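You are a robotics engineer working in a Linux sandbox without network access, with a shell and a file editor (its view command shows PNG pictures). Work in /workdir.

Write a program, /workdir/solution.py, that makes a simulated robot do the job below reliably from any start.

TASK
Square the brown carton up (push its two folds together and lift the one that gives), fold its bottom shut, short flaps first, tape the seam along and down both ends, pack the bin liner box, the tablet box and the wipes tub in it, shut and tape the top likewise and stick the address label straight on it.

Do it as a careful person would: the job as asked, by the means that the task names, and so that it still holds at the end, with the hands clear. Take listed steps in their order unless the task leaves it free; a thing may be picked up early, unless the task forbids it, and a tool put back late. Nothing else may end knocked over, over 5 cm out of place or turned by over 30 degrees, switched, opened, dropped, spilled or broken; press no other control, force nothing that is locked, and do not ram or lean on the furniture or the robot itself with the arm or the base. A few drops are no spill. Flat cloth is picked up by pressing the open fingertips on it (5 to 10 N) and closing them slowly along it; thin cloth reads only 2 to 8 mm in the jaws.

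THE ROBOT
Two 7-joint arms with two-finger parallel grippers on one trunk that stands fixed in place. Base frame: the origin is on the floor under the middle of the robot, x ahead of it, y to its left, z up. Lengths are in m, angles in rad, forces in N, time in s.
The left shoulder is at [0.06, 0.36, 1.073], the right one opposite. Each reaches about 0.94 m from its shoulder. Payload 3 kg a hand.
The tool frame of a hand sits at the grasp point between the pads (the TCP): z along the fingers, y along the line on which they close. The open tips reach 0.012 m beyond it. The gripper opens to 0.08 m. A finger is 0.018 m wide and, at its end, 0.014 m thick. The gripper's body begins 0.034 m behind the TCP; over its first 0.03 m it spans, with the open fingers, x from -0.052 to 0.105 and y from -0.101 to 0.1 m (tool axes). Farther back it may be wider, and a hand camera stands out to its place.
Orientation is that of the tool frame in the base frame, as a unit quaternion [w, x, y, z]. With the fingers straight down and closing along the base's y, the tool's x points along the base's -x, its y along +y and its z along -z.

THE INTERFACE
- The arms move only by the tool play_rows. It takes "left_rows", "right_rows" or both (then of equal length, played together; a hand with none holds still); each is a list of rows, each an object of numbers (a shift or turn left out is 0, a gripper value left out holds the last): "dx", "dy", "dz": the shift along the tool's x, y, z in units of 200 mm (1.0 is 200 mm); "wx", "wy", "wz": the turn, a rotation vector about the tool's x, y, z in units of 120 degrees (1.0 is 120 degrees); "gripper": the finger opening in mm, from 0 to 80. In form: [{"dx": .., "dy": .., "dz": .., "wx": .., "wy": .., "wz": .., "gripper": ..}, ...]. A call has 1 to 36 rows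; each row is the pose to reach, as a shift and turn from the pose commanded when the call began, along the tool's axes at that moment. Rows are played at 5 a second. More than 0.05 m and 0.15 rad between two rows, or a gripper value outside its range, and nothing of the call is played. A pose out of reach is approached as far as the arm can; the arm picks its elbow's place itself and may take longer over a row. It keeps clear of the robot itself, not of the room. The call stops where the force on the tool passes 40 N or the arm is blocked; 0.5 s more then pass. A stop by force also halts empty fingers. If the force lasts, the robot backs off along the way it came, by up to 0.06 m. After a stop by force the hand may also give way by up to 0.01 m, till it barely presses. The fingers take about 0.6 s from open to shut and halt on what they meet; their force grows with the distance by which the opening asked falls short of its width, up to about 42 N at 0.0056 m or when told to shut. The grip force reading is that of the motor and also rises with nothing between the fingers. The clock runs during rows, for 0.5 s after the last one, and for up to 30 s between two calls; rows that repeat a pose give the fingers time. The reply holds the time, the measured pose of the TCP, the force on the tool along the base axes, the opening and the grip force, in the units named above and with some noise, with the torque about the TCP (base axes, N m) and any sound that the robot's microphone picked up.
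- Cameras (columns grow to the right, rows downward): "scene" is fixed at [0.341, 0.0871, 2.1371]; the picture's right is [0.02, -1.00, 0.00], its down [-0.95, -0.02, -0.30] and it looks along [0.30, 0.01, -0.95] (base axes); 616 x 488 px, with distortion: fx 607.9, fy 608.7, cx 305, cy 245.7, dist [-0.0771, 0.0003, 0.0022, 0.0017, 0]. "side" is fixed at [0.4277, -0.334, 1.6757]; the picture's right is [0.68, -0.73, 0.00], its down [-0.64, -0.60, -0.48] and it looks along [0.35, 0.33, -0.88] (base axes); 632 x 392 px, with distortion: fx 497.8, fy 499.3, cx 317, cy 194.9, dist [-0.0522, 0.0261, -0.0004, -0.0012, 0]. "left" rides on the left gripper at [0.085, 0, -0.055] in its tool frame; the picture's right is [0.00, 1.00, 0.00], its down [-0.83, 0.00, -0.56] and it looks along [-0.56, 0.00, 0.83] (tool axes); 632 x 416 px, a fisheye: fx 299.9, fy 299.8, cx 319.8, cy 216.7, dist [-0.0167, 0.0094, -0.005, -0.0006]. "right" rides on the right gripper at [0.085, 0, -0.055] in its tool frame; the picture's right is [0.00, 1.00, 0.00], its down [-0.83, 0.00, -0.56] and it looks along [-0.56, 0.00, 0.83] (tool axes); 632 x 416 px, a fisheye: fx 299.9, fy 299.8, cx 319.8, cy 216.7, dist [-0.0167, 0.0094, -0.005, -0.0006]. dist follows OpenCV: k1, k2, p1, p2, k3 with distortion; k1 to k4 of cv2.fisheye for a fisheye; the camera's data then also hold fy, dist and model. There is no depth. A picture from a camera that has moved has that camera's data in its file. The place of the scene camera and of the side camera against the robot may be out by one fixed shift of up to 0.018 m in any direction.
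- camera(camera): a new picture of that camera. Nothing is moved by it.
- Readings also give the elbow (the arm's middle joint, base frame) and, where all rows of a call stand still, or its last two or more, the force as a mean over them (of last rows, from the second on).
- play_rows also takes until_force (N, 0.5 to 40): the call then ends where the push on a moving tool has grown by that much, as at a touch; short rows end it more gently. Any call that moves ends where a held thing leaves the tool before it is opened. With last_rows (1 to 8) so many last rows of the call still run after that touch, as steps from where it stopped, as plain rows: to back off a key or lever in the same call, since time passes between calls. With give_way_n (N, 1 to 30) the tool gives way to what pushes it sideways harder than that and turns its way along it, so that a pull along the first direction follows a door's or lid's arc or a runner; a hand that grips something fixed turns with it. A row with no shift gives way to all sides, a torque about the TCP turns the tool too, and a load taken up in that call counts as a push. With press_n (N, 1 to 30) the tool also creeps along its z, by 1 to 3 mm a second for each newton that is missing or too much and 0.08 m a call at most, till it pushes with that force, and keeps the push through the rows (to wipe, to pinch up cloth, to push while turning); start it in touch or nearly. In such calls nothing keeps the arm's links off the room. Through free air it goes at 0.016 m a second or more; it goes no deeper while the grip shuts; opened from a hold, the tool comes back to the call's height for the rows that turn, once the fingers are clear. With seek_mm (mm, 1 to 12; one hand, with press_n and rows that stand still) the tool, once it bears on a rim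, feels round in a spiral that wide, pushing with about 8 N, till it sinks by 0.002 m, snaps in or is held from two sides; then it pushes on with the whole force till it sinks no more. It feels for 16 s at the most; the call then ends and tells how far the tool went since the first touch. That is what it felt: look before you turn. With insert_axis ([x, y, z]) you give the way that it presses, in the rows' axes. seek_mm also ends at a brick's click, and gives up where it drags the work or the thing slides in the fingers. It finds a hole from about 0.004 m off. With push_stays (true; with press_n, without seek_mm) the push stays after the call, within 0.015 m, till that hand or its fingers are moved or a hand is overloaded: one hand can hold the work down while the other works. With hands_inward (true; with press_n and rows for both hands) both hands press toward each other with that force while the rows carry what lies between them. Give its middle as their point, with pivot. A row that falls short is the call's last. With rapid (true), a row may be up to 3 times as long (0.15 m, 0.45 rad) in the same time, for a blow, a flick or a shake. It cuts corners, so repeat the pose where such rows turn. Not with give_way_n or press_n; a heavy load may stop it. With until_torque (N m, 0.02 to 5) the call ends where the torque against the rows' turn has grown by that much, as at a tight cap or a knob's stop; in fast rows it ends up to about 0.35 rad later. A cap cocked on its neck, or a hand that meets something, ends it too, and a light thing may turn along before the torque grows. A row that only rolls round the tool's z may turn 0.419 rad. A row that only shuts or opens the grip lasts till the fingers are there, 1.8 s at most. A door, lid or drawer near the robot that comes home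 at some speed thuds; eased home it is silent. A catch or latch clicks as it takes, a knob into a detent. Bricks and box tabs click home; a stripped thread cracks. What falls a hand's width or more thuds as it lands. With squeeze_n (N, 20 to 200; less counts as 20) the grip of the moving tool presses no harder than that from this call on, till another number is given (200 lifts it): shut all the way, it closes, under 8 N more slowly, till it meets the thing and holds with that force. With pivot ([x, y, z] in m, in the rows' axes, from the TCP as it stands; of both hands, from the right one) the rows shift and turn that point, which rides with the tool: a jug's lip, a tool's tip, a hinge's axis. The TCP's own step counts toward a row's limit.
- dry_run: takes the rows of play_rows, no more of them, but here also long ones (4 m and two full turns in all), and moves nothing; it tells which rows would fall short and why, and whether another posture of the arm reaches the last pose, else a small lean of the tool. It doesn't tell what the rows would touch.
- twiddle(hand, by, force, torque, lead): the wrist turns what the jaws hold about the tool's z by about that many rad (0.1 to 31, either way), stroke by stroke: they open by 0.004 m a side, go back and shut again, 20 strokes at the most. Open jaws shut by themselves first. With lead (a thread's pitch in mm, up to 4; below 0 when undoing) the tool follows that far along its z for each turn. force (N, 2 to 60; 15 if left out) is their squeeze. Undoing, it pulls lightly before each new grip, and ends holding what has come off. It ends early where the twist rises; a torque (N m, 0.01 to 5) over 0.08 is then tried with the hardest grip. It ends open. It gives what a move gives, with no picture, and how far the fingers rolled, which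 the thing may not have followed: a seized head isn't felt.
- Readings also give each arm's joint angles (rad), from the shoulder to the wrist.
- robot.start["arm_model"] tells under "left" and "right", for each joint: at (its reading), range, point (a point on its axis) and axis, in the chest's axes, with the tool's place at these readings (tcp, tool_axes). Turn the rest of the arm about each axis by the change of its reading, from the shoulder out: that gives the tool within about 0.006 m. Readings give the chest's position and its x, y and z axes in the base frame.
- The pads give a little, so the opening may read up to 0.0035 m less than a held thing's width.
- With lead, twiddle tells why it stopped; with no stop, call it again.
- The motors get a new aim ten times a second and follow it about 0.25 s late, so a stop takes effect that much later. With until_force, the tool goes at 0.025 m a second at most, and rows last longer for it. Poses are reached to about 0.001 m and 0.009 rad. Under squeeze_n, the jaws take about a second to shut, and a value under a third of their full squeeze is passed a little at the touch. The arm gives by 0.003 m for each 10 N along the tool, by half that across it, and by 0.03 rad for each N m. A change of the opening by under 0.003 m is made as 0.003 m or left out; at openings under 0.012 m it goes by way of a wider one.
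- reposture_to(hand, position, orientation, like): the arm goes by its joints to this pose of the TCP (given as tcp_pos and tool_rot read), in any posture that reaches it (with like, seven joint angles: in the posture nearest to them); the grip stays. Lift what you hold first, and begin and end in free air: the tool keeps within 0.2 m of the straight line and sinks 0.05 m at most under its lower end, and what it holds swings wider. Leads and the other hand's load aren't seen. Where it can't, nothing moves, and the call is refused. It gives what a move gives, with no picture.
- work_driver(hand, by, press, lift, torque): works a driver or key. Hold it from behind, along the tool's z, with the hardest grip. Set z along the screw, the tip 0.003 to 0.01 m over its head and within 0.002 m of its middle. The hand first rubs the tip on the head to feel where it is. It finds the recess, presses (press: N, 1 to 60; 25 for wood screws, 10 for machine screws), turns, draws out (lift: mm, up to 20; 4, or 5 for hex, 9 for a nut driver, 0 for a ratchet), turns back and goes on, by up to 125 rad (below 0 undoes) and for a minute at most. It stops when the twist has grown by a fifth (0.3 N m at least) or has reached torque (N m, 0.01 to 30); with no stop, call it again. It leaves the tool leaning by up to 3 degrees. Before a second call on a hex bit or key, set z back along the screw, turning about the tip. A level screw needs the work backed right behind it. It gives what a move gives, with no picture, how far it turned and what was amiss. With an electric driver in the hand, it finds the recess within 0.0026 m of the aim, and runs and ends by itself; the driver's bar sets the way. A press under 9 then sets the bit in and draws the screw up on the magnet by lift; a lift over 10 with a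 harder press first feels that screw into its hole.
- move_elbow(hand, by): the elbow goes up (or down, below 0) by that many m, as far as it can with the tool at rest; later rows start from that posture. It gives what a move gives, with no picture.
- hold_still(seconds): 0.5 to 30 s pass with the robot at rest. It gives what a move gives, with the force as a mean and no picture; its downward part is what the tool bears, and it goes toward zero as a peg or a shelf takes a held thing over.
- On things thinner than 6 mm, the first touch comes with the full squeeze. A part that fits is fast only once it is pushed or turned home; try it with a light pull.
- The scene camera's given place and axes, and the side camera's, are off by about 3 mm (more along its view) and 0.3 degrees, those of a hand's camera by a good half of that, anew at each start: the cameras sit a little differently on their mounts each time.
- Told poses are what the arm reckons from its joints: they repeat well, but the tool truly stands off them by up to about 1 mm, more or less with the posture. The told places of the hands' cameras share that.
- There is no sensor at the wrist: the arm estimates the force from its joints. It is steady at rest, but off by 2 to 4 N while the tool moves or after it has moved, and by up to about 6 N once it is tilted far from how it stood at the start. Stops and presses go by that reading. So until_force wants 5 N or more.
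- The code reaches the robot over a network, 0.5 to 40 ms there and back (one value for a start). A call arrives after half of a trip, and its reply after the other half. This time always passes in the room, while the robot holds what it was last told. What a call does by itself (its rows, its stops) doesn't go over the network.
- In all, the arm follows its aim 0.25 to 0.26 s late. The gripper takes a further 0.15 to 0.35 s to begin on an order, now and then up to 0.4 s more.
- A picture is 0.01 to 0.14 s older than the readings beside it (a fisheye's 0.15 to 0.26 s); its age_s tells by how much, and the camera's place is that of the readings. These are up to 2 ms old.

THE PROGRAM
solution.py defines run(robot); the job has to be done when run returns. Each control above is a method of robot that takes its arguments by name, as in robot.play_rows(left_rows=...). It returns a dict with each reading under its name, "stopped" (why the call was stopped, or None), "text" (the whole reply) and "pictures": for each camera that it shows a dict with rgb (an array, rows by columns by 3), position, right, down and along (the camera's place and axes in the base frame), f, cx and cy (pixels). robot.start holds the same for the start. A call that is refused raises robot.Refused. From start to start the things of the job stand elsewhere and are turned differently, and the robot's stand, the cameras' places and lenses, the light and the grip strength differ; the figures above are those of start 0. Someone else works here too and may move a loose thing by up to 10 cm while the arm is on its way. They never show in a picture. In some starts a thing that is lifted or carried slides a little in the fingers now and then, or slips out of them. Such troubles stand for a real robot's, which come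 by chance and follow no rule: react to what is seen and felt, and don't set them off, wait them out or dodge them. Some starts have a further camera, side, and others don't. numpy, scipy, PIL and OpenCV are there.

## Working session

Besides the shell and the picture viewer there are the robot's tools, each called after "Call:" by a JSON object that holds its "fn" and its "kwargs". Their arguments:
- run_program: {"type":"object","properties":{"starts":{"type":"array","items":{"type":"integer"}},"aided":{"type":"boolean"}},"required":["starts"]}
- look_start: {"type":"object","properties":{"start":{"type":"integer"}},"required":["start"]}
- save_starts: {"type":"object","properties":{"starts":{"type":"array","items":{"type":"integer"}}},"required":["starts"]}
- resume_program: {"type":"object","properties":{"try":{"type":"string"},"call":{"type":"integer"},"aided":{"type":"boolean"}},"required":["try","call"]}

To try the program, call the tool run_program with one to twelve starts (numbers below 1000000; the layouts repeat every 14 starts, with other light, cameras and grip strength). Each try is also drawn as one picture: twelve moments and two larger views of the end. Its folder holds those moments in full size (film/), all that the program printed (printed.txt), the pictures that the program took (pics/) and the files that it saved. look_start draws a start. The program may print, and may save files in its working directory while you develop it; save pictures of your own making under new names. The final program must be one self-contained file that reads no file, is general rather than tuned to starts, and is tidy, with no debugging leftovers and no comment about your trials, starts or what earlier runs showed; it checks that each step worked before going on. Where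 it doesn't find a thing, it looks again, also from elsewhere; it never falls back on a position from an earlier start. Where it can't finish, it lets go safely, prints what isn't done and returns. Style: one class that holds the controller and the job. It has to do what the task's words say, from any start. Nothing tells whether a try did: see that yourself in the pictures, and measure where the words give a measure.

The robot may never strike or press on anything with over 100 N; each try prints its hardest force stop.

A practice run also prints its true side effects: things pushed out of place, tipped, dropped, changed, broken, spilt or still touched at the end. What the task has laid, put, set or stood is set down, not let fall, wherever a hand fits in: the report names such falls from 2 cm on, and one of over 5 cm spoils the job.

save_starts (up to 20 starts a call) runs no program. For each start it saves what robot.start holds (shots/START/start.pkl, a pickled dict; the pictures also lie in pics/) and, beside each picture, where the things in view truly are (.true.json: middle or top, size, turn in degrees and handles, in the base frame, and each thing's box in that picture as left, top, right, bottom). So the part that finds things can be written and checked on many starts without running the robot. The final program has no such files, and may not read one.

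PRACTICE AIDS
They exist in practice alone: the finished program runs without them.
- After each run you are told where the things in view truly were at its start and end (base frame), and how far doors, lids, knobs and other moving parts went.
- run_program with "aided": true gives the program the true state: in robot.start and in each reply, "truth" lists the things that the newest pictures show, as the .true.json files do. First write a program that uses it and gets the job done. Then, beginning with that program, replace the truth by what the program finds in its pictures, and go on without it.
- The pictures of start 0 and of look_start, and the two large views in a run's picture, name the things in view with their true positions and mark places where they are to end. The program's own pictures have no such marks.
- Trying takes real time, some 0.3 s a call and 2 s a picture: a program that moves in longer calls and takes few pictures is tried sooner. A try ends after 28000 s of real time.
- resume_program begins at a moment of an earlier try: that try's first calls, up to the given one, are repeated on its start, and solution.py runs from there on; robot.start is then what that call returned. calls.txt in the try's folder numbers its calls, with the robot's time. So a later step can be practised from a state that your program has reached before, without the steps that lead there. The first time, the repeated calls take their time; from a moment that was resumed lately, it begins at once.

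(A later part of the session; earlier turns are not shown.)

```bash
cd /workdir/dev; cat p/b_ctl.py p/c_goods.py
```

```text
class CartonPacker:
    """The controller of both arms and the job that they do."""

    def __init__(self, robot):
        self.robot = robot
        self.state = dict(robot.start)
        self.aim = {hand: self.pose(hand) for hand in SIDE}
        self.mounts = {hand: np.zeros(6) for hand in SIDE}
        self.places = {}
        self.carton = np.array([0.68, -0.04, -90, 2])
        self.top = TABLE + 0.01
        self.bench = None
        self.hold = GUN_HOLD
        self.gun_home = None
        self.gun_astray = False
        self.strip_whole = False
        self.handled = set()
        self.put_down = None

    # The arms

    def pose(self, hand):
        w, x, y, z = self.state[hand + "_tool_rot"]
        return np.array(self.state[hand + "_tcp_pos"]), Rotation.from_quat([x, y, z, w]).as_matrix()

    def force(self, hand):
        return np.array(self.state[hand + "_force"])

    def opening(self, hand):
        return self.state[hand + "_gripper_width"]

    def in_step(self, paths, step, swing):
        """Cut the hands' paths into rows such that the hands pass their n-th poses together."""
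        count = max(map(len, paths.values()))
        ways = {hand: np.array([np.r_[position, split(hand, axes)]
                                for position, axes in [self.aim[hand], *path] + path[-1:] * (count - len(path))])
                for hand, path in paths.items()}
        legs = np.diff(list(ways.values()), axis=1)
        needed = np.maximum(np.linalg.norm(legs[..., :3], axis=2) / step,
                            (np.linalg.norm(legs[..., 3:5], axis=2) + np.abs(legs[..., 5])) / swing)
        stages = np.concatenate([np.linspace(i, i + 1, int(n) + 2)[1:] for i, n in enumerate(needed.max(0))])
        rows = {hand: np.column_stack([np.interp(stages, range(count + 1), c) for c in way.T])
                for hand, way in ways.items()}
        return {hand: [(row[:3], join(row[3:])) for row in rows[hand]] for hand in paths}

    def row(self, hand, pose, grip):
        position, axes = self.aim[hand]
        numbers = np.r_[axes.T @ (pose[0] - position) / 0.2,
                        Rotation.from_matrix(axes.T @ pose[1]).as_rotvec(degrees=True) / 120]
        row = dict(zip(("dx", "dy", "dz", "wx", "wy", "wz"), numbers.tolist()))
        return row if grip is None else {**row, "gripper": float(np.clip(grip * 1000, 0, 80))}

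    def play(self, paths, grips=None, step=0.045, swing=8.0, **options):
        """Lead the hands through their lists of poses. Tells whether a touch that was asked for ended it."""
        poses = self.in_step(paths, step, swing)
        for first in range(0, max(map(len, poses.values())), 36):
            part = {hand: poses[hand][first:first + 36] for hand in poses}
            rows = {hand + "_rows": [self.row(hand, pose, (grips or {}).get(hand)) for pose in part[hand]]
                    for hand in part}
            self.state.update(self.robot.play_rows(**rows, **options))
            stopped = self.state["stopped"]
            strayed = stopped or "press_n" in options or "out of reach" in self.state["text"]
            self.aim.update({hand: self.pose(hand) if strayed else part[hand][-1] for hand in part})
            if stopped and "left the tool" in stopped:
                self.put_down = None
            elif stopped and "until_force" in options:
                return True
            if stopped:
                raise RuntimeError(f"the arm was stopped: {stopped}")
        return False

    def play_both(self, moments, **options):
        return self.play({hand: [moment[hand] for moment in moments] for hand in moments[0]}, **options)

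    def nudge(self, hand, by, **options):
        return self.play({hand: [shifted(self.aim[hand], by)]}, **options)

    def jaws(self, hand, opening, **options):
        self.play({hand: [self.aim[hand]]}, {hand: opening}, **options)
        return self.opening(hand)

    def release(self, hand, opening):
        self.put_down = None
        self.jaws(hand, opening, squeeze_n=200)

    def wait(self, seconds):
        self.state.update(self.robot.hold_still(seconds=seconds))

    def settle(self, paths, grips=None, **options):
        """Go through poses in free air, come to rest, and reckon further moves from where the hands then are."""
        count = max(map(len, paths.values())) + 2
        self.play({hand: path + path[-1:] * (count - len(path)) for hand, path in paths.items()}, grips, **options)
        self.aim.update({hand: self.pose(hand) for hand in paths})
        if any(np.linalg.norm(self.aim[hand][0] - path[-1][0]) > 0.015 for hand, path in paths.items()):
            raise RuntimeError("a pose is out of reach")

    def travel(self, goals, grips=None, over=None):
        """Go up, across and down; by default high enough to pass the carton."""
        over = over or max(self.top + FLAP + 0.06, 0.93)
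        self.settle({hand: [lifted(hand, self.aim[hand], over), lifted(hand, goal, over), goal]
                     for hand, goal in goals.items()}, grips)

    def unwind(self, hand, position):
        """Bring an arm back to its plain posture, with the elbow up and the fingers down."""
        self.state.update(self.robot.reposture_to(hand=hand, position=position.tolist(), orientation=[0, 0, 1, 0],
                                                  like=[0, -0.1, 0, 2.1, 0, 1.1, 0]))
        self.aim[hand] = self.pose(hand)

    # Looking

    def picture(self, hand):
        picture = develop(self.robot.camera(camera=hand)["pictures"][hand])
        return {**remounted(picture, self.mounts[hand]), "hand": hand}

    def pictures_from(self, goals):
        self.travel(goals, {hand: 0.08 for hand in goals})
        return [self.picture(hand) for hand in goals]

    def front_views(self, z):
        return {hand: (spot(self.carton, z) + Y * side * 0.14 - X * 0.12, DOWN) for hand, side in SIDE.items()}

    def side_views(self, z, ahead=0.0):
        return {hand: (spot(self.carton, z) + Y * side * 0.17 + X * ahead, leaning(Y * side, 15))
                for hand, side in SIDE.items()}

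    def match_carton(self, pictures, shape, guesses, spread):
        """Fit the carton where it is thought to be, else wherever its colour shows."""
        masks = [paint(picture, "brown") for picture in pictures]
        best = match(pictures, masks, shape, guesses, np.array(spread, float))
        middles = [point for p, m in zip(pictures, masks) for point in patches(p, m, (TABLE + self.top) / 2)[:1]]
        if best[1] > 0.8 or not middles:
            return best
        others = [np.r_[np.mean(middles, 0)[:2], guesses[0][2] + yaw, guesses[0][3:]]
                  for yaw in (0, 25, -25, 55, -55, 90)]
        return max(best, match(pictures, masks, shape, others, np.array(spread, float)), key=lambda result: result[1])

    def find_carton(self, shape, guesses, spread, front=False):
        for rise, ahead in ((0.16, 0), (0.18, 0.04), (0.23, -0.05)):
            z = max(self.top, 0.84) + rise
            pictures = self.pictures_from(self.front_views(z)) if front else []
            pictures += self.pictures_from(self.side_views(z, ahead))
            place, score = self.match_carton(pictures, shape, guesses, spread)
            if score > 0.72:
                self.carton = place
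                return pictures
        raise RuntimeError("the carton isn't found as it should be")

    def find_tube(self, *angles):
        """Find the lying carton, opened by about one of these angles."""
        guesses = [np.r_[self.carton[:3], angle] for angle in angles]
        pictures = self.find_carton(lambda place, _: tube_shape(place), guesses,
                                    (0.05, 0.05, 20, 0.3 if angles == (2,) else 15))
        self.top = TABLE + 2 * CARD + WIDTH * sin(self.carton[3])
        return pictures

    def find_standing(self, long_flaps, short_flaps, front=False):
        """Find the standing carton, with each flap folded in by about one of these angles."""
        guesses = [np.r_[self.carton[:4], angles]
                   for angles in itertools.product(long_flaps, long_flaps, short_flaps, short_flaps)]
        doubts = [0.1 if flaps == (90,) else 8 for flaps in (long_flaps, long_flaps, short_flaps, short_flaps)]
        spread = (0.05, 0.05, 20, 3, *doubts)
        return self.find_carton(lambda place, _: carton_shape(place, self.top), guesses, spread, front)

    def spot_thing(self, name, picture):
        """Look for a loose thing in one picture and note its place. Tells whether it is there."""
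        def fit(size):
            mask = paint(picture, "yellow" if size in SIZES[TUB][1:] else TONES[name])
            if name == GUN:
                guesses = [np.r_[(point - heading(yaw) * ahead)[:2], yaw] for point in patches(picture, mask, 0.8)
                           for yaw in (0, 45, -45) for ahead in (0, 0.126)]
            else:
                middles = patches(picture, mask, TABLE + size[2] * (1 if name == LABEL else 0.6))
                guesses = [np.r_[point[:2], yaw] for point in middles for yaw in (0, 45, -45, 90)]
            place, score = match([picture], [mask], lambda place, _: thing_shape(name, np.r_[place, size]),
                                 [known[:3]] + guesses, np.array([0.03, 0.03, 30]))
            return score - 0.05 * (size != tuple(known[3:])), place, size

        known = self.places.get(name, np.r_[0.7, 0, 0, SIZES[name][0]])
        score, place, size = max(map(fit, SIZES[name] if name in self.handled else SIZES[name][:1]),
                                 key=lambda result: result[0])
        if score > 0.65:
            self.places[name] = np.r_[place[:2], wrap(place[2], 360 if name == GUN else 180), size]
        return score > 0.65

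    def survey(self, hand, names):
        """Find loose things on that hand's side of the table, from one place after another."""
        for x, y, z in ((0.6, 0.32, 1.1), (0.78, 0.3, 1.03), (0.7, 0.42, 1.05), (0.66, 0.18, 1.07), (0.54, 0.3, 1.0)):
            if names:
                picture, = self.pictures_from({hand: (np.array([x, y * SIDE[hand], z]), leaning(-X, 8))})
                names = [name for name in names if not self.spot_thing(name, picture)]
        if names:
            raise RuntimeError("not found: " + ", ".join(names))

    def calibrate(self, pictures):
        """Learn how the cameras sit on their mounts from several views of the flat carton."""
        def shape(numbers, picture):
            true = remounted(picture, numbers[4:10] if picture["hand"] == LEFT else numbers[10:])
            return [picture["position"] + (corners - true["position"]) @ true["axes"].T @ picture["axes"]
                    for corners in tube_shape(numbers)]

        numbers, score = match(pictures, [paint(picture, "brown") for picture in pictures], shape,
                               [np.r_[self.carton, np.zeros(12)]],
                               np.array([0.01, 0.01, 3, 0.3] + ([0.2] * 3 + [0.002] * 3) * 2), reach=6)
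        if score > 0.85:
            self.carton = numbers[:4]
            self.mounts[LEFT] += numbers[4:10]
            self.mounts[RIGHT] += numbers[10:]
        return score > 0.85

    def slot_shade(self, pictures, yaw):
        """How bright the carton is where the slots between its flaps are if the fold towards yaw gives."""
        line = spot(self.carton, TABLE + 0.01) + np.outer(np.r_[-0.115:-0.06:8j, 0.06:0.115:8j], heading(yaw + 90))
        shades = []
        for picture in pictures:
            values = [sample(picture, line - heading(yaw) * offset)[2].mean()
                      for offset in np.arange(0.028, 0.043, 0.001)]
            shades.append(min(values) / max(*values, 1e-3))
        return np.mean(shades)

    def find_everything(self):
        for _ in range(3):
            pictures = self.find_tube(2) + self.pictures_from(self.front_views(1.09))
            either_way = self.carton[2], self.carton[2] + 180
            self.carton[2] = wrap(min(either_way, key=lambda yaw: self.slot_shade(pictures, yaw)))
            if self.calibrate(pictures + self.pictures_from(self.side_views(0.9))):
                break
        self.survey(LEFT, [LINER, TABLET, TUB, LABEL])
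        self.survey(RIGHT, [GUN])
        self.gun_home = self.places[GUN]

    # The goods

    def obstacles(self, but, from_above=True):
        """Boxes round all things but one. For a hand that comes from above, the room under a flap is taken too."""
        boxes = [box for name, place in self.places.items() if name != but for box in footprints(name, place)]
        middle, yaw, height = spot(self.carton), self.carton[2], self.top + FLAP - TABLE
        if self.top < TABLE + 0.05:
            return boxes + [(middle, yaw, (LENGTH + WIDTH) / 2, HALF_TUBE, 0.012)]
        if from_above:
            return boxes + [(middle, yaw, HALF_LENGTH, 0.135, height)]
        return boxes + [(middle, yaw, HALF_LENGTH, HALF_WIDTH, height)] + [
            (self.on(0, 0, FLAP), yaw, LENGTH / 2, HALF_WIDTH + out * sin(42), FLAP - out * cos(42))
            for out in np.linspace(0, FLAP, 6)]

    def merit(self, name, place, grip):
        """How well the left hand can take a thing at that place with that grip; below zero if it can't."""
        pose = grasp_pose(place, grip)
        reach = max(stretch(LEFT, shifted(pose, UP * rise)) for rise in (0, 0.2))
        if reach > 0.717:
            return -1.0
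        width = grip_width(place, grip)
        points = hand_points(pose, min(width + 0.024, 0.08))
        space = min(room(points, self.obstacles(name)), points[:, 2].min() - TABLE, 0.015) - 0.004
        _, lean, tilt, shift, _ = np.abs(grip)
        doubt = 30 * max(reach - 0.685, 0) + tilt / 8 + lean / 100 + 30 * shift + 8 * (width > 0.07)
        return space / (1 + doubt)

    def packing_grips(self, name, place):
        twists = [] if is_tipped(name, place) else range(0, 360, 30 if name == TUB else 180)
        return [(twist, PACKING[name][1], 0, 0, 0.007) for twist in twists]

    def moving_grips(self, name, place):
        if is_tipped(name, place):
            grips = itertools.product(range(0, 360, 90 if name == LINER else 180), range(40, 76, 5), [0],
                                      [place[3] / 2 - 0.016], [0.02])
            return [grip for grip in grips
                    if hand_points(grasp_pose(*righted(place, grip)), 0.07)[:, 2].min() > TABLE + 0.01]
        twists = range(0, 360, {TUB: 30, TABLET: 90, LINER: 180}[name])
        shifts = (0, -0.02, 0.02) if name == LINER else (0,)
        return list(itertools.product(twists, (0, 15, 30, 40, 50), (0, -12, 12), shifts, (0.005, -0.002)))

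    def best_grip(self, name, place, grips):
        """The best of the grips that this function lists, and its merit."""
        return max([(None, 0.0)] + [(grip, self.merit(name, place, grip)) for grip in grips(name, place)],
                   key=lambda result: result[1])

    def pick(self, name, grips):
        """Take a thing with the best of these grips and lift it. Gives that grip, or None if none is free."""
        for _ in tries(f"the {name} can't be picked up", 6):
            place = self.places[name]
            grip, _ = self.best_grip(name, place, grips)
            if grip is None:
                return None
            view = {LEFT: shifted(grasp_pose(place, grip), UP * 0.07)}
            if not self.spot_thing(name, *self.pictures_from(view)):
                self.survey(LEFT, [name])
                self.travel(view)
            seen, width = self.places[name], grip_width(place, grip)
            seen[2] = place[2] + wrap(seen[2] - place[2], 180) * (name != TUB or is_tipped(name, seen))
            if np.linalg.norm((seen - place) * (1, 1, 0.001, 2, 2, 2)) > 0.012:
                continue
            self.play({LEFT: [shifted(grasp_pose(seen, grip), UP * 0.045)] * 4}, {LEFT: width + 0.024})
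            self.handled.add(name)
            blocked = self.play({LEFT: [grasp_pose(seen, grip)]}, step=0.01, until_force=9)
            if not blocked and abs(self.jaws(LEFT, 0, squeeze_n=25) - width) < 0.01:
                self.put_down = lambda: self.set_down(name, seen, grip)
                self.play({LEFT: [shifted(self.aim[LEFT], UP * rise) for rise in (0.005, 0.015, 0.03, 0.12)]})
                return grip
            self.jaws(LEFT, width + 0.024)
            self.nudge(LEFT, UP * 0.08, step=0.02)

    def free_place(self, name, now, grip):
        """The roomiest place clear of the bench from which the thing can be packed."""
        boxes, best = self.obstacles(name), (0.0, now)
        enough = np.clip(0.8 * self.merit(name, now, grip), 0.001, 0.002)
        xs, ys = np.arange(0.6, 0.81, 0.03), np.arange(self.bench + 0.32, 0.45, 0.03)
        for x, y, yaw in itertools.product(xs, ys, range(0, 360, 30)):
            place = np.r_[x, y, yaw, now[3:]]
            space = min(room(outline(place), boxes), 0.06) - 0.015
            worth = space / (1 + np.linalg.norm((place - now)[:2]) + abs(wrap(yaw - now[2])) / 500)
            if (worth > best[0] and self.merit(name, place, grip) > enough
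                    and self.best_grip(name, place, self.packing_grips)[1] > 0.006):
                best = (worth, place)
        return best[1]

    def set_down(self, name, place, grip):
        pose = grasp_pose(place, grip)
        self.travel({LEFT: shifted(pose, UP * 0.025)})
        self.play({LEFT: [shifted(pose, -UP * 0.003)]}, step=0.004, until_force=6)
        self.release(LEFT, grip_width(place, grip) + 0.024)
        self.nudge(LEFT, UP * 0.08, step=0.02)
        self.places[name] = place

    def plan_drag(self, name):
        """The way to draw a thing to where it can be gripped, and the pose that has the fingertips on its top."""
        def worth_of_way(way):
            space = min(room(outline(place) + way * share, boxes) for share in (0.25, 0.5, 1))
            if space < min(room(outline(place), boxes), 0.003) or not on_table(outline(place) + way, 0.03).all():
                return -1.0
            return self.best_grip(name, place + np.r_[way, 0, 0, 0], self.moving_grips)[1] / (0.2 + np.linalg.norm(way))

        def worth_of_pose(pose):
            if max(stretch(LEFT, shifted(pose, by)) for by in (UP * 0.012, way + UP * 0.15)) > 0.717:
                return -1.0
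            points = hand_points(pose, 0)
            space = min(*(room(points + by, boxes) for by in (0, UP * 0.012, way / 2)), points[:, 2].min() - TABLE,
                        room(points + way, self.obstacles(name)), 0.015)
            return space / (1 + np.linalg.norm(split(LEFT, pose[1])[:2]) / 60)

        place, boxes = self.places[name], self.obstacles(name, from_above=False)
        way = max((heading(yaw) * far for far in (0.04, 0.07, 0.1) for yaw in range(0, 360, 30)), key=worth_of_way)
        pose = max(fingertips_on(spot(place, TABLE + place[5]) - unit(way) * 0.008), key=worth_of_pose)
        if min(worth_of_way(way), worth_of_pose(pose)) <= 0:
            raise RuntimeError(f"the {name} lies out of reach")
        return way, pose

    def drag_free(self, name):
        way, pose = self.plan_drag(name)
        self.travel({LEFT: shifted(pose, way + UP * 0.012)}, {LEFT: 0})
        self.settle({LEFT: [shifted(pose, UP * 0.012)]}, step=0.02)
        self.handled.add(name)
        self.nudge(LEFT, -UP * 0.025, step=0.003, until_force=5)
        self.play({LEFT: [shifted(self.aim[LEFT], by - UP * 0.002) for by in (0, way)]}, step=0.008)
        self.nudge(LEFT, UP * 0.05)
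        self.places[name][:2] += way[:2]

    def move_aside(self, name):
        """Move a thing to a free place, and stand it as it should stand if it has fallen over."""
        for _ in tries(f"there is no room to take the {name}", 4):
            grip = self.pick(name, self.moving_grips)
            if grip is not None:
                break
            self.drag_free(name)
        place = self.places[name]
        if is_tipped(name, place):
            place, grip = righted(place, grip)
        self.set_down(name, self.free_place(name, place, grip), grip)

    def packing_pose(self, name, rise, slot=(0, 0)):
        """The pose that has the thing's lowest edge this high over the carton's floor."""
        (left, lean, _), (_, width, height), (near, tilt) = PACKING[name], SIZES[name][0], slot
        edge, tilted = self.near * np.sign(tilt) * width / 2, turn(self.left, tilt)
        position = self.on(left, near, rise - 0.096) - edge + tilted @ (edge + UP * (height - 0.007))
        return position, tilted @ leaning(self.left, lean, -1)

    def is_packed(self, name):
        """Look into the carton for a thing, lying below the rim."""
        picture, = self.pictures_from({LEFT: self.packing_pose(TABLET, 0.227)})
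        mask = paint(picture, "pale") | paint(picture, "yellow") if name == TUB else paint(picture, TONES[name])
        mask = cv2.erode(np.uint8(mask & picture["free"]), np.ones((15, 15) if name == TUB else (3, 3)))
        seen = (ground(picture, np.argwhere(mask)[:, ::-1], self.top) - spot(self.carton)) @ turn(UP, self.carton[2])
        return np.sum((np.abs(seen[:, 0]) < LENGTH / 2) & (np.abs(seen[:, 1]) < WIDTH / 2)) > 150

    def pack(self, name):
        for _ in tries(f"the {name} can't be taken as the carton needs it"):
            grip = self.pick(name, self.packing_grips)
            if grip is not None:
                break
            self.move_aside(name)
        above = self.packing_pose(name, 0.2)
        beside = shifted(above, self.left * 0.22)
        raised = lifted(LEFT, self.aim[LEFT], beside[0][2])
        self.settle({LEFT: [raised, beside, above, above, self.packing_pose(name, 0.1)]})
        for slot in PACKING[name][2]:
            way = [self.packing_pose(name, 0.06, slot * share) for share in np.linspace(0, 1, 6)]
            if not self.play({LEFT: way + [self.packing_pose(name, 0.007, slot)]}, step=0.01, until_force=10):
                self.play({LEFT: [self.packing_pose(name, -0.002, slot)]}, step=0.003, until_force=6)
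            rise = self.aim[LEFT][0][2] - self.packing_pose(name, 0, slot)[0][2]
            if rise < 0.037:
                break
            self.play({LEFT: way[::-1]}, step=0.02)
        else:
            raise RuntimeError(f"the {name} doesn't go into the carton")
        self.release(LEFT, self.opening(LEFT) + 0.013)
        way = [self.packing_pose(name, rise + 0.09 - 0.065 * share, slot * share) for share in np.linspace(1, 0, 7)]
        self.play({LEFT: way + [self.packing_pose(name, 0.21)]}, step=0.03)

    def pack_goods(self):
        self.find_standing((-42,), (0,))
        self.travel({RIGHT: (np.array([0.6, -0.42, 1.05]), DOWN)})
        for name in (LINER, TABLET, TUB):
            for _ in tries(f"the {name} isn't in the carton"):
                if name not in self.places or self.is_packed(name):
                    break
                self.nudge(LEFT, self.left * 0.25)
                self.pack(name)
            self.places.pop(name, None)
        self.nudge(LEFT, self.left * 0.25)
```

```bash
cd /workdir/dev; cat p/d_square.py p/e_flaps.py
```

```text
    # Squaring and turning the carton

    def clear_bench(self):
        """Choose where to work, clear of the tape gun, and move the goods that are in the way there."""
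        across = -Y * np.sign(sin(-self.carton[2]))
        middle = spot((BENCH_X, 0))
        fold = middle - across * (LENGTH + WIDTH) / 2
        poses = [backstop_pose(fold - across * 0.008, across, 2),
                 backstop_pose(fold + across * 0.065, across, 58, 0.0238),
                 hook_pose(fold + across * 0.008, across, 2), hook_pose(fold + across * 0.08, across, 20),
                 *clasp_poses(middle + UP * 0.052, Y, HALF_WIDTH + 0.025, -35, 46).values()]
        swept = np.vstack([hand_points(pose, 0.08) for pose in poses]
                          + [middle + lattice((-HALF_TUBE, HALF_TUBE), (-0.185, 0.185), (0, 0))])

        def lack(name, y):
            return max(0.012 - room(swept + Y * y, footprints(name, self.places[name])), 0)

        def cost(y):
            return 1000 * lack(GUN, y) + sum(lack(name, y) > 0 for name in PACKING) + 25 * abs(y + 0.06)

        self.bench = min(np.arange(-0.11, 0.001, 0.005), key=cost)
        for name in (TUB, TABLET, LINER):
            if lack(name, self.bench) > 0:
                self.move_aside(name)

    def drag_to_bench(self):
        """Slide the flat carton under the fingertips of one hand till it lies straight at the bench."""
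        for attempt in tries("the flat carton can't be slid into place", 6):
            self.find_tube(2)
            offset, twist = spot((BENCH_X - 0.005, self.bench)) - spot(self.carton), wrap(90 - self.carton[2], 180)
            if np.linalg.norm(offset) < 0.006 + 0.001 * attempt and abs(twist) < 2 + 0.5 * attempt:
                return
            twist += np.clip(twist, -2, 2) * (np.linalg.norm(offset) < 0.02)
            hand, other = (LEFT, RIGHT) if self.carton[1] + offset[1] / 2 > -0.02 else (RIGHT, LEFT)
            axes = turn(UP, -twist) @ DOWN
            lever = turn(UP, -twist) @ (-0.03, 0.05 * SIDE[hand], 0)
            start = spot(self.carton, TABLE + 0.034) + lever
            self.travel({hand: (start, axes), other: shifted(self.aim[other], Y * SIDE[other] * 0.12)})
            self.nudge(hand, -UP * 0.02, step=0.003, until_force=6)
            start = spot(start, self.aim[hand][0][2])
            way = [(start + offset * t + turn(UP, twist * t) @ lever - lever, turn(UP, twist * t) @ axes)
                   for t in (0.35, 0.7, 1.07)]
            self.play({hand: way}, step=0.012, swing=4, press_n=5)
            self.nudge(hand, UP * 0.06)

    def lift_fold(self, back, hook, fold, across, start):
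        """Push the two folds together, raise the one that gives and carry the carton a little way with it."""
        def both(stop_at, hook_at, angle):
            climb = np.interp(angle, (24, 60), (0, 0.004)) * (UP + across * cos(angle) / sin(angle))
            return {back: backstop_pose(fold + across * stop_at + climb, across, np.interp(angle, (24, 72), (2, 46))),
                    hook: hook_pose(fold + across * hook_at, across, angle)}

        self.travel({hand: shifted(pose, UP * 0.02) for hand, pose in both(-0.008, 0.008, start).items()},
                    {back: 0.04, hook: 0.08})
        self.play_both([both(-0.008, 0.008, start)], step=0.01)
        rest, closed, wanted = self.force(hook) - self.force(back), 0.0, np.interp(start, (6, 18, 30), (28, 6, 1))
        for _ in tries("the folds can't be pushed together", 8):
            self.play_both([both(closed, -closed, start)] * 2)
            push = (self.force(hook) - self.force(back) - rest) @ across / 2
            if push > wanted:
                break
            closed += np.clip((wanted + 3 - push) * 0.0005, 0.001, 0.008)

        def stroke(angle, shift):
            inward = closed + 0.0005 * (min(np.interp(angle, (6, 18, 30), (push, 9, 2)), push) - push)
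            return both(shift + inward, shift - inward, angle)

        carry = (spot((0, self.bench)) - spot((0, fold[1]))) @ across - 0.105
        self.play_both([stroke(angle, carry * np.interp(angle, (34, 64), (0, 1)))
                        for angle in np.r_[3, 4.5, 6:74:2] if angle > start])
        self.play_both([stroke(angle, carry) for angle in range(70, 22, -4)] + [both(carry - 0.006, carry + 0.002, 20)])
        return fold + across * carry

    def push_over(self, back, hook, fold, across, start):
        """Bend the walls well past square and hold them there, so that they spring back to square."""
        def both(angle):
            reach = min(((height - CARD) * cos(angle) - CARD) / sin(angle) + behind
                        for height, behind in ((0.0085, 0.0095), (0.0238, 0)))
            return {back: backstop_pose(fold + across * (0.001 + reach), across, 58, 0.0238),
                    hook: hook_pose(fold, across, angle,
                                    np.interp(angle, (20, 60, 86, 100, 120), (0, 0.001, 0.009, 0.008, 0.001)))}

        self.settle({back: [backstop_pose(fold - across * 0.015, across, 2),
                            backstop_pose(fold - across * 0.012, across, 58, 0.0238)]},
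                    step=0.01, swing=7)
        self.play_both([both(start)], step=0.008)
        self.play_both([both(angle) for angle in np.arange(start, 87, 3)])
        self.play({back: [shifted(self.aim[back], UP * up - across * out)
                          for up, out in ((0.005, 0.02), (0.16, 0.04))]}, step=0.035)
        self.play({hook: [both(angle)[hook] for angle in np.linspace(90, 134, 12)]})
        self.wait(25)
        self.play({hook: [hook_pose(fold, across, angle) for angle in np.linspace(130, 100, 10)]
                   + [hook_pose(fold + across * 0.01 * i, across, 100, -0.003 * i) for i in range(1, 8)]})

    def square(self):
        for _ in tries("the carton doesn't stay square", 4):
            self.find_tube(90, 2, 20, 45, 70)
            if abs(self.carton[3] - 90) < 8:
                return
            if self.carton[3] < 6:
                self.drag_to_bench()
            across, angle = heading(self.carton[2]), self.carton[3]
            back, hook = (LEFT, RIGHT) if across[1] < 0 else (RIGHT, LEFT)
            fold = spot(self.carton) - across * (LENGTH + WIDTH * cos(angle)) / 2
            if angle < 30:
                fold, angle = self.lift_fold(back, hook, fold, across, angle), 20
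            else:
                self.travel({back: backstop_pose(fold - across * 0.015, across, 2),
                             hook: hook_pose(fold + across * 0.012, across, angle)}, {back: 0.04, hook: 0.08})
            self.push_over(back, hook, fold, across, min(angle, 84))
            self.carton[:2], self.top = (fold + across * LENGTH / 2)[:2], TABLE + WIDTH + 2 * CARD

    def roll(self, yaw, half_span, lean, half, grip, way, goal):
        """Take the carton between both hands and roll it a quarter turn onto the goal.

        It rolls away from the robot if way is 1, towards it if way is -1, and only slides if way is 0.
        The hands face each other along yaw. half holds half the carton's depth and height before the roll,
        grip where the hands take it: ahead of its middle and above the table.
        """
        def clasp(share, gap, rise=0.0, pitch=None):
            axis, angle = heading(yaw + (90 - yaw) * share), way * 90 * share
            height = TABLE + rise * abs(way) + half @ (abs(sin(angle)), cos(angle))
            middle = spot(self.carton[:2] + (goal - self.carton[:2]) * share, height)
            middle += turn(axis, angle) @ (np.cross(axis, UP) * grip[0] + UP * (grip[1] - half[1]))
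            return clasp_poses(middle, axis, half_span + gap, 10 + angle - 45 * way if pitch is None else pitch, lean)

        half, goal = np.array(half), np.array(goal)
        if self.aim[LEFT][0][2] > self.top + 0.1:
            self.travel(clasp(0, 0.025), {LEFT: 0.05, RIGHT: 0.05}, over=self.top + 0.12)
        else:
            self.settle({hand: [clasp(0, 0.025, pitch=pitch)[hand] for pitch in range(-35, 56, 15)] for hand in SIDE},
                        step=0.025)
        rest = self.force(LEFT) - self.force(RIGHT)
        self.play_both([clasp(0, -0.005)], step=0.008)
        if (self.force(LEFT) - self.force(RIGHT) - rest) @ heading(yaw) / 2 < 4:
            raise RuntimeError("the carton isn't between the hands")
        self.play_both([clasp(0, -0.005, 0.01)] + [clasp(share, -0.005, 0.02) for share in np.linspace(0, 1, 17)])
        self.play_both([clasp(1, -0.005, 0.001)], step=0.006)
        self.play_both([clasp(1, 0.025)], step=0.008)
        self.carton[:2] = goal

    def slide_carton(self, y):
        """Slide the shut carton till it stands straight on the line of the bench, so far to the left."""
        goal = (BENCH_X, y)
        for _ in tries("the carton can't be slid into place"):
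            self.find_standing((52, 90), (90,))
            if np.linalg.norm(self.carton[:2] - goal) < 0.022 and abs(self.carton[2]) < 6:
                return
            self.roll(self.carton[2] + 90, HALF_WIDTH, 46, (0, 0), (0, self.top - TABLE - 0.04), 0, goal)
            self.carton[2] = 0

    def swing_to_bench(self):
        """Carry the open carton by a long flap till it stands at the bench with its seam pointing ahead."""
        def pinch(place, rise):
            position = spot(place, self.top + 0.066 + rise) - heading(place[2] + 90) * (WIDTH + CARD) / 2
            return position, turn(UP, place[2]) @ DOWN

        goal = np.array([BENCH_X, self.bench, 0])
        for _ in tries("the carton can't be set straight", 4):
            self.find_standing((0,), (0,))
            start = np.r_[self.carton[:2], wrap(self.carton[2] + 45, 180) - 45]
            if np.linalg.norm((start - goal)[:2]) < 0.012 and abs(start[2]) < 4:
                self.carton[2] = start[2]
                return
            self.travel({RIGHT: pinch(start, 0.05), LEFT: shifted(self.aim[LEFT], Y * 0.15)}, {RIGHT: 0.04})
            self.play({RIGHT: [pinch(start, 0)]}, step=0.02)
            if self.jaws(RIGHT, 0) > 0.0005:
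                self.play({RIGHT: [pinch(start + (goal - start) * share, 0.02) for share in np.linspace(0, 1, 16)]},
                          step=0.01)
                self.play({RIGHT: [pinch(goal, 0)]}, step=0.005)
                self.carton[:3] = goal
            self.jaws(RIGHT, 0.03)

    def stand_bottom_up(self):
        self.find_tube(90)
        way = -np.sign(sin(self.carton[2]))
        self.roll(wrap(self.carton[2] - 90, 180) + 90, HALF_LENGTH, 42, (HALF_TUBE, HALF_WIDTH), (0, 0.11), way,
                  (BENCH_X - 0.012, self.bench))
        self.carton, self.top = np.r_[self.carton[:2], -90, 0], TABLE + WALL + FLAP - 0.0005

    def stand_upright(self):
        self.find_standing((90,), (90,))
        half, goal = (self.top - TABLE + CARD / 2) / 2, (BENCH_X, self.bench)
        self.roll(self.carton[2] + 90, HALF_WIDTH, 46, (HALF_LENGTH, half), (0, 0.125), -1, goal)
        self.roll(90, HALF_WIDTH, 46, (half, HALF_LENGTH), (-0.021, HALF_LENGTH), -1, goal)
        self.carton, self.top = np.r_[goal, 0, -self.carton[3]], TABLE + WALL + 0.0015

    # The flaps

    @property
    def left(self):
        return heading(self.carton[2] + 90)

    @property
    def near(self):
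        return -heading(self.carton[2])

    def on(self, left, near, up):
        """A point counted from the middle of the standing carton's rim."""
        return spot(self.carton, self.top + up) + self.left * left + self.near * near

    def on_long_flap(self, side, angle, radius, face, axes, gap=0.0):
        """The pose that touches the outer (face 1) or inner (face -1) face of a long flap folded in by this angle."""
        out = self.left * side
        normal = face * (out * cos(angle) + UP * sin(angle))
        point = self.on(side * (WIDTH + CARD) / 2, 0, 0) + (UP * cos(angle) - out * sin(angle)) * radius
        return touching(point + normal * (CARD / 2 + gap), normal, axes)

    def spread_long_flaps(self):
        """Bend both long flaps outward, out of the way of the short ones and of the goods, and take out any shear."""
        def both(angle, slide, gap=0.0):
            return {hand: shifted(self.on_long_flap(side, angle, 0.051, -1, leaning(self.left * side, 8), gap),
                                  self.near * side * slide)
                    for hand, side in SIDE.items()}

        for _ in tries("the long flaps don't stay open", 4):
            self.find_standing((0, -42), (0,), front=True)
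            if max(self.carton[4:6]) < -28:
                return
            start, slide = min(max(self.carton[4:6]), 2), -0.09 * sin(self.carton[3]) * (self.top > TABLE + WIDTH)
            self.travel(both(start, 0, 0.012), {LEFT: 0, RIGHT: 0})
            self.play_both([both(angle, 0) for angle in np.linspace(start, -77, 12)]
                           + [both(-77, slide * t) for t in (0.3, 0.6, 1)])
            self.wait(8)
            self.play_both([both(angle, slide) for angle in np.linspace(-68, -28, 4)])

    def crease_pose(self, end, angle, rise=0.0):
        """The shut fingertips bear on the free edge of the near (end 1) or far (end -1) short flap.

        They stand askew to the edge, so that it can't slip in between them.
        """
        lean, sunk = (np.interp(angle, (25, 60), limits) for limits in ((26, 16), (0.008, 0.005)))
        height = FLAP * cos(angle) + CARD / 2 * sin(angle) + 0.014 * np.tan(np.radians(max(angle - 90, 0))) - sunk
        edge = self.on(-0.012, end * ((LENGTH + CARD) / 2 - FLAP * sin(angle)), height + rise)
        return held_at(edge, leaning(heading(-104), lean, -1), TIP)

    def fold_short_flaps(self):
        for _ in tries("the short flaps don't stay down", 6):
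            self.find_standing((-42,), (62, 0))
            if min(self.carton[6:8]) > 40:
                return
            end, start = (-1, self.carton[6]) if self.carton[6] <= 40 else (1, self.carton[7])
            self.travel({RIGHT: self.crease_pose(end, start, 0.01), LEFT: shifted(self.aim[LEFT], self.left * 0.1)},
                        {RIGHT: 0}, over=self.top + FLAP + 0.05)
            angles = np.r_[start, start, np.linspace(start, 108, 22)]
            self.play({RIGHT: [self.crease_pose(end, angle) for angle in angles]})
            self.wait(8)
            self.play({RIGHT: [self.crease_pose(end, angle) for angle in np.linspace(100, 50, 5)]})

    def push_pose(self, hand, angle, gap=0.0):
        if hand == LEFT:
            axes = leaning(self.left, np.interp(angle, (-30, 60, 90), (75, 70, 52)))
            return self.on_long_flap(1, angle, np.interp(angle, (-15, 40), (0.071, 0.055)), 1, axes, gap)
        axes = leaning(-self.left, np.interp(angle, (-40, 20), (60, 42)), -1)
        return self.on_long_flap(-1, angle, 0.058, 1, axes, gap)

    def fold_long_flaps(self):
        """Hold both short flaps flat with the right hand, fold the left long flap on them, then the right one."""
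        def hold(height):
            return held_at(self.on(-0.02, 0, height), leaning(-self.left, 28, -1), TIP)

        def push(hand, first, last, count):
            self.play({hand: [self.push_pose(hand, angle) for angle in np.linspace(first, last, count)]})

        def outside(hand):
            return shifted(self.push_pose(hand, -40, 0.02), self.left * SIDE[hand] * 0.035)

        self.find_standing((-42, 52), (62,))
        self.travel({LEFT: outside(LEFT), RIGHT: hold(0.045)}, {LEFT: 0, RIGHT: 0.08})
        self.play({LEFT: [self.push_pose(LEFT, -40, 0.012)], RIGHT: [hold(-0.011)]}, step=0.008)
        push(LEFT, -40, 70, 25)
        position, axes = shifted(self.aim[RIGHT], UP * 0.02)
        self.play({RIGHT: [(position, axes), (position - axes[:, 2] * 0.09, axes)]}, step=0.035)
        push(LEFT, 75, 94, 5)
        self.travel({RIGHT: outside(RIGHT)}, {RIGHT: 0}, over=self.top + FLAP + 0.04)
        self.play({RIGHT: [self.push_pose(RIGHT, -40, 0.012)]}, step=0.02)
        push(RIGHT, -40, 92, 20)
        self.wait(8)
        self.play({hand: [self.push_pose(hand, angle) for angle in np.linspace(86, 40, 6)] for hand in SIDE})
        self.play({hand: [shifted(self.aim[hand], UP * 0.07 + self.left * side * 0.08)] for hand, side in SIDE.items()})
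        self.find_standing((52, -30), (90,))
        if min(self.carton[4:6]) < 35:
            raise RuntimeError("the long flaps don't stay down")
```

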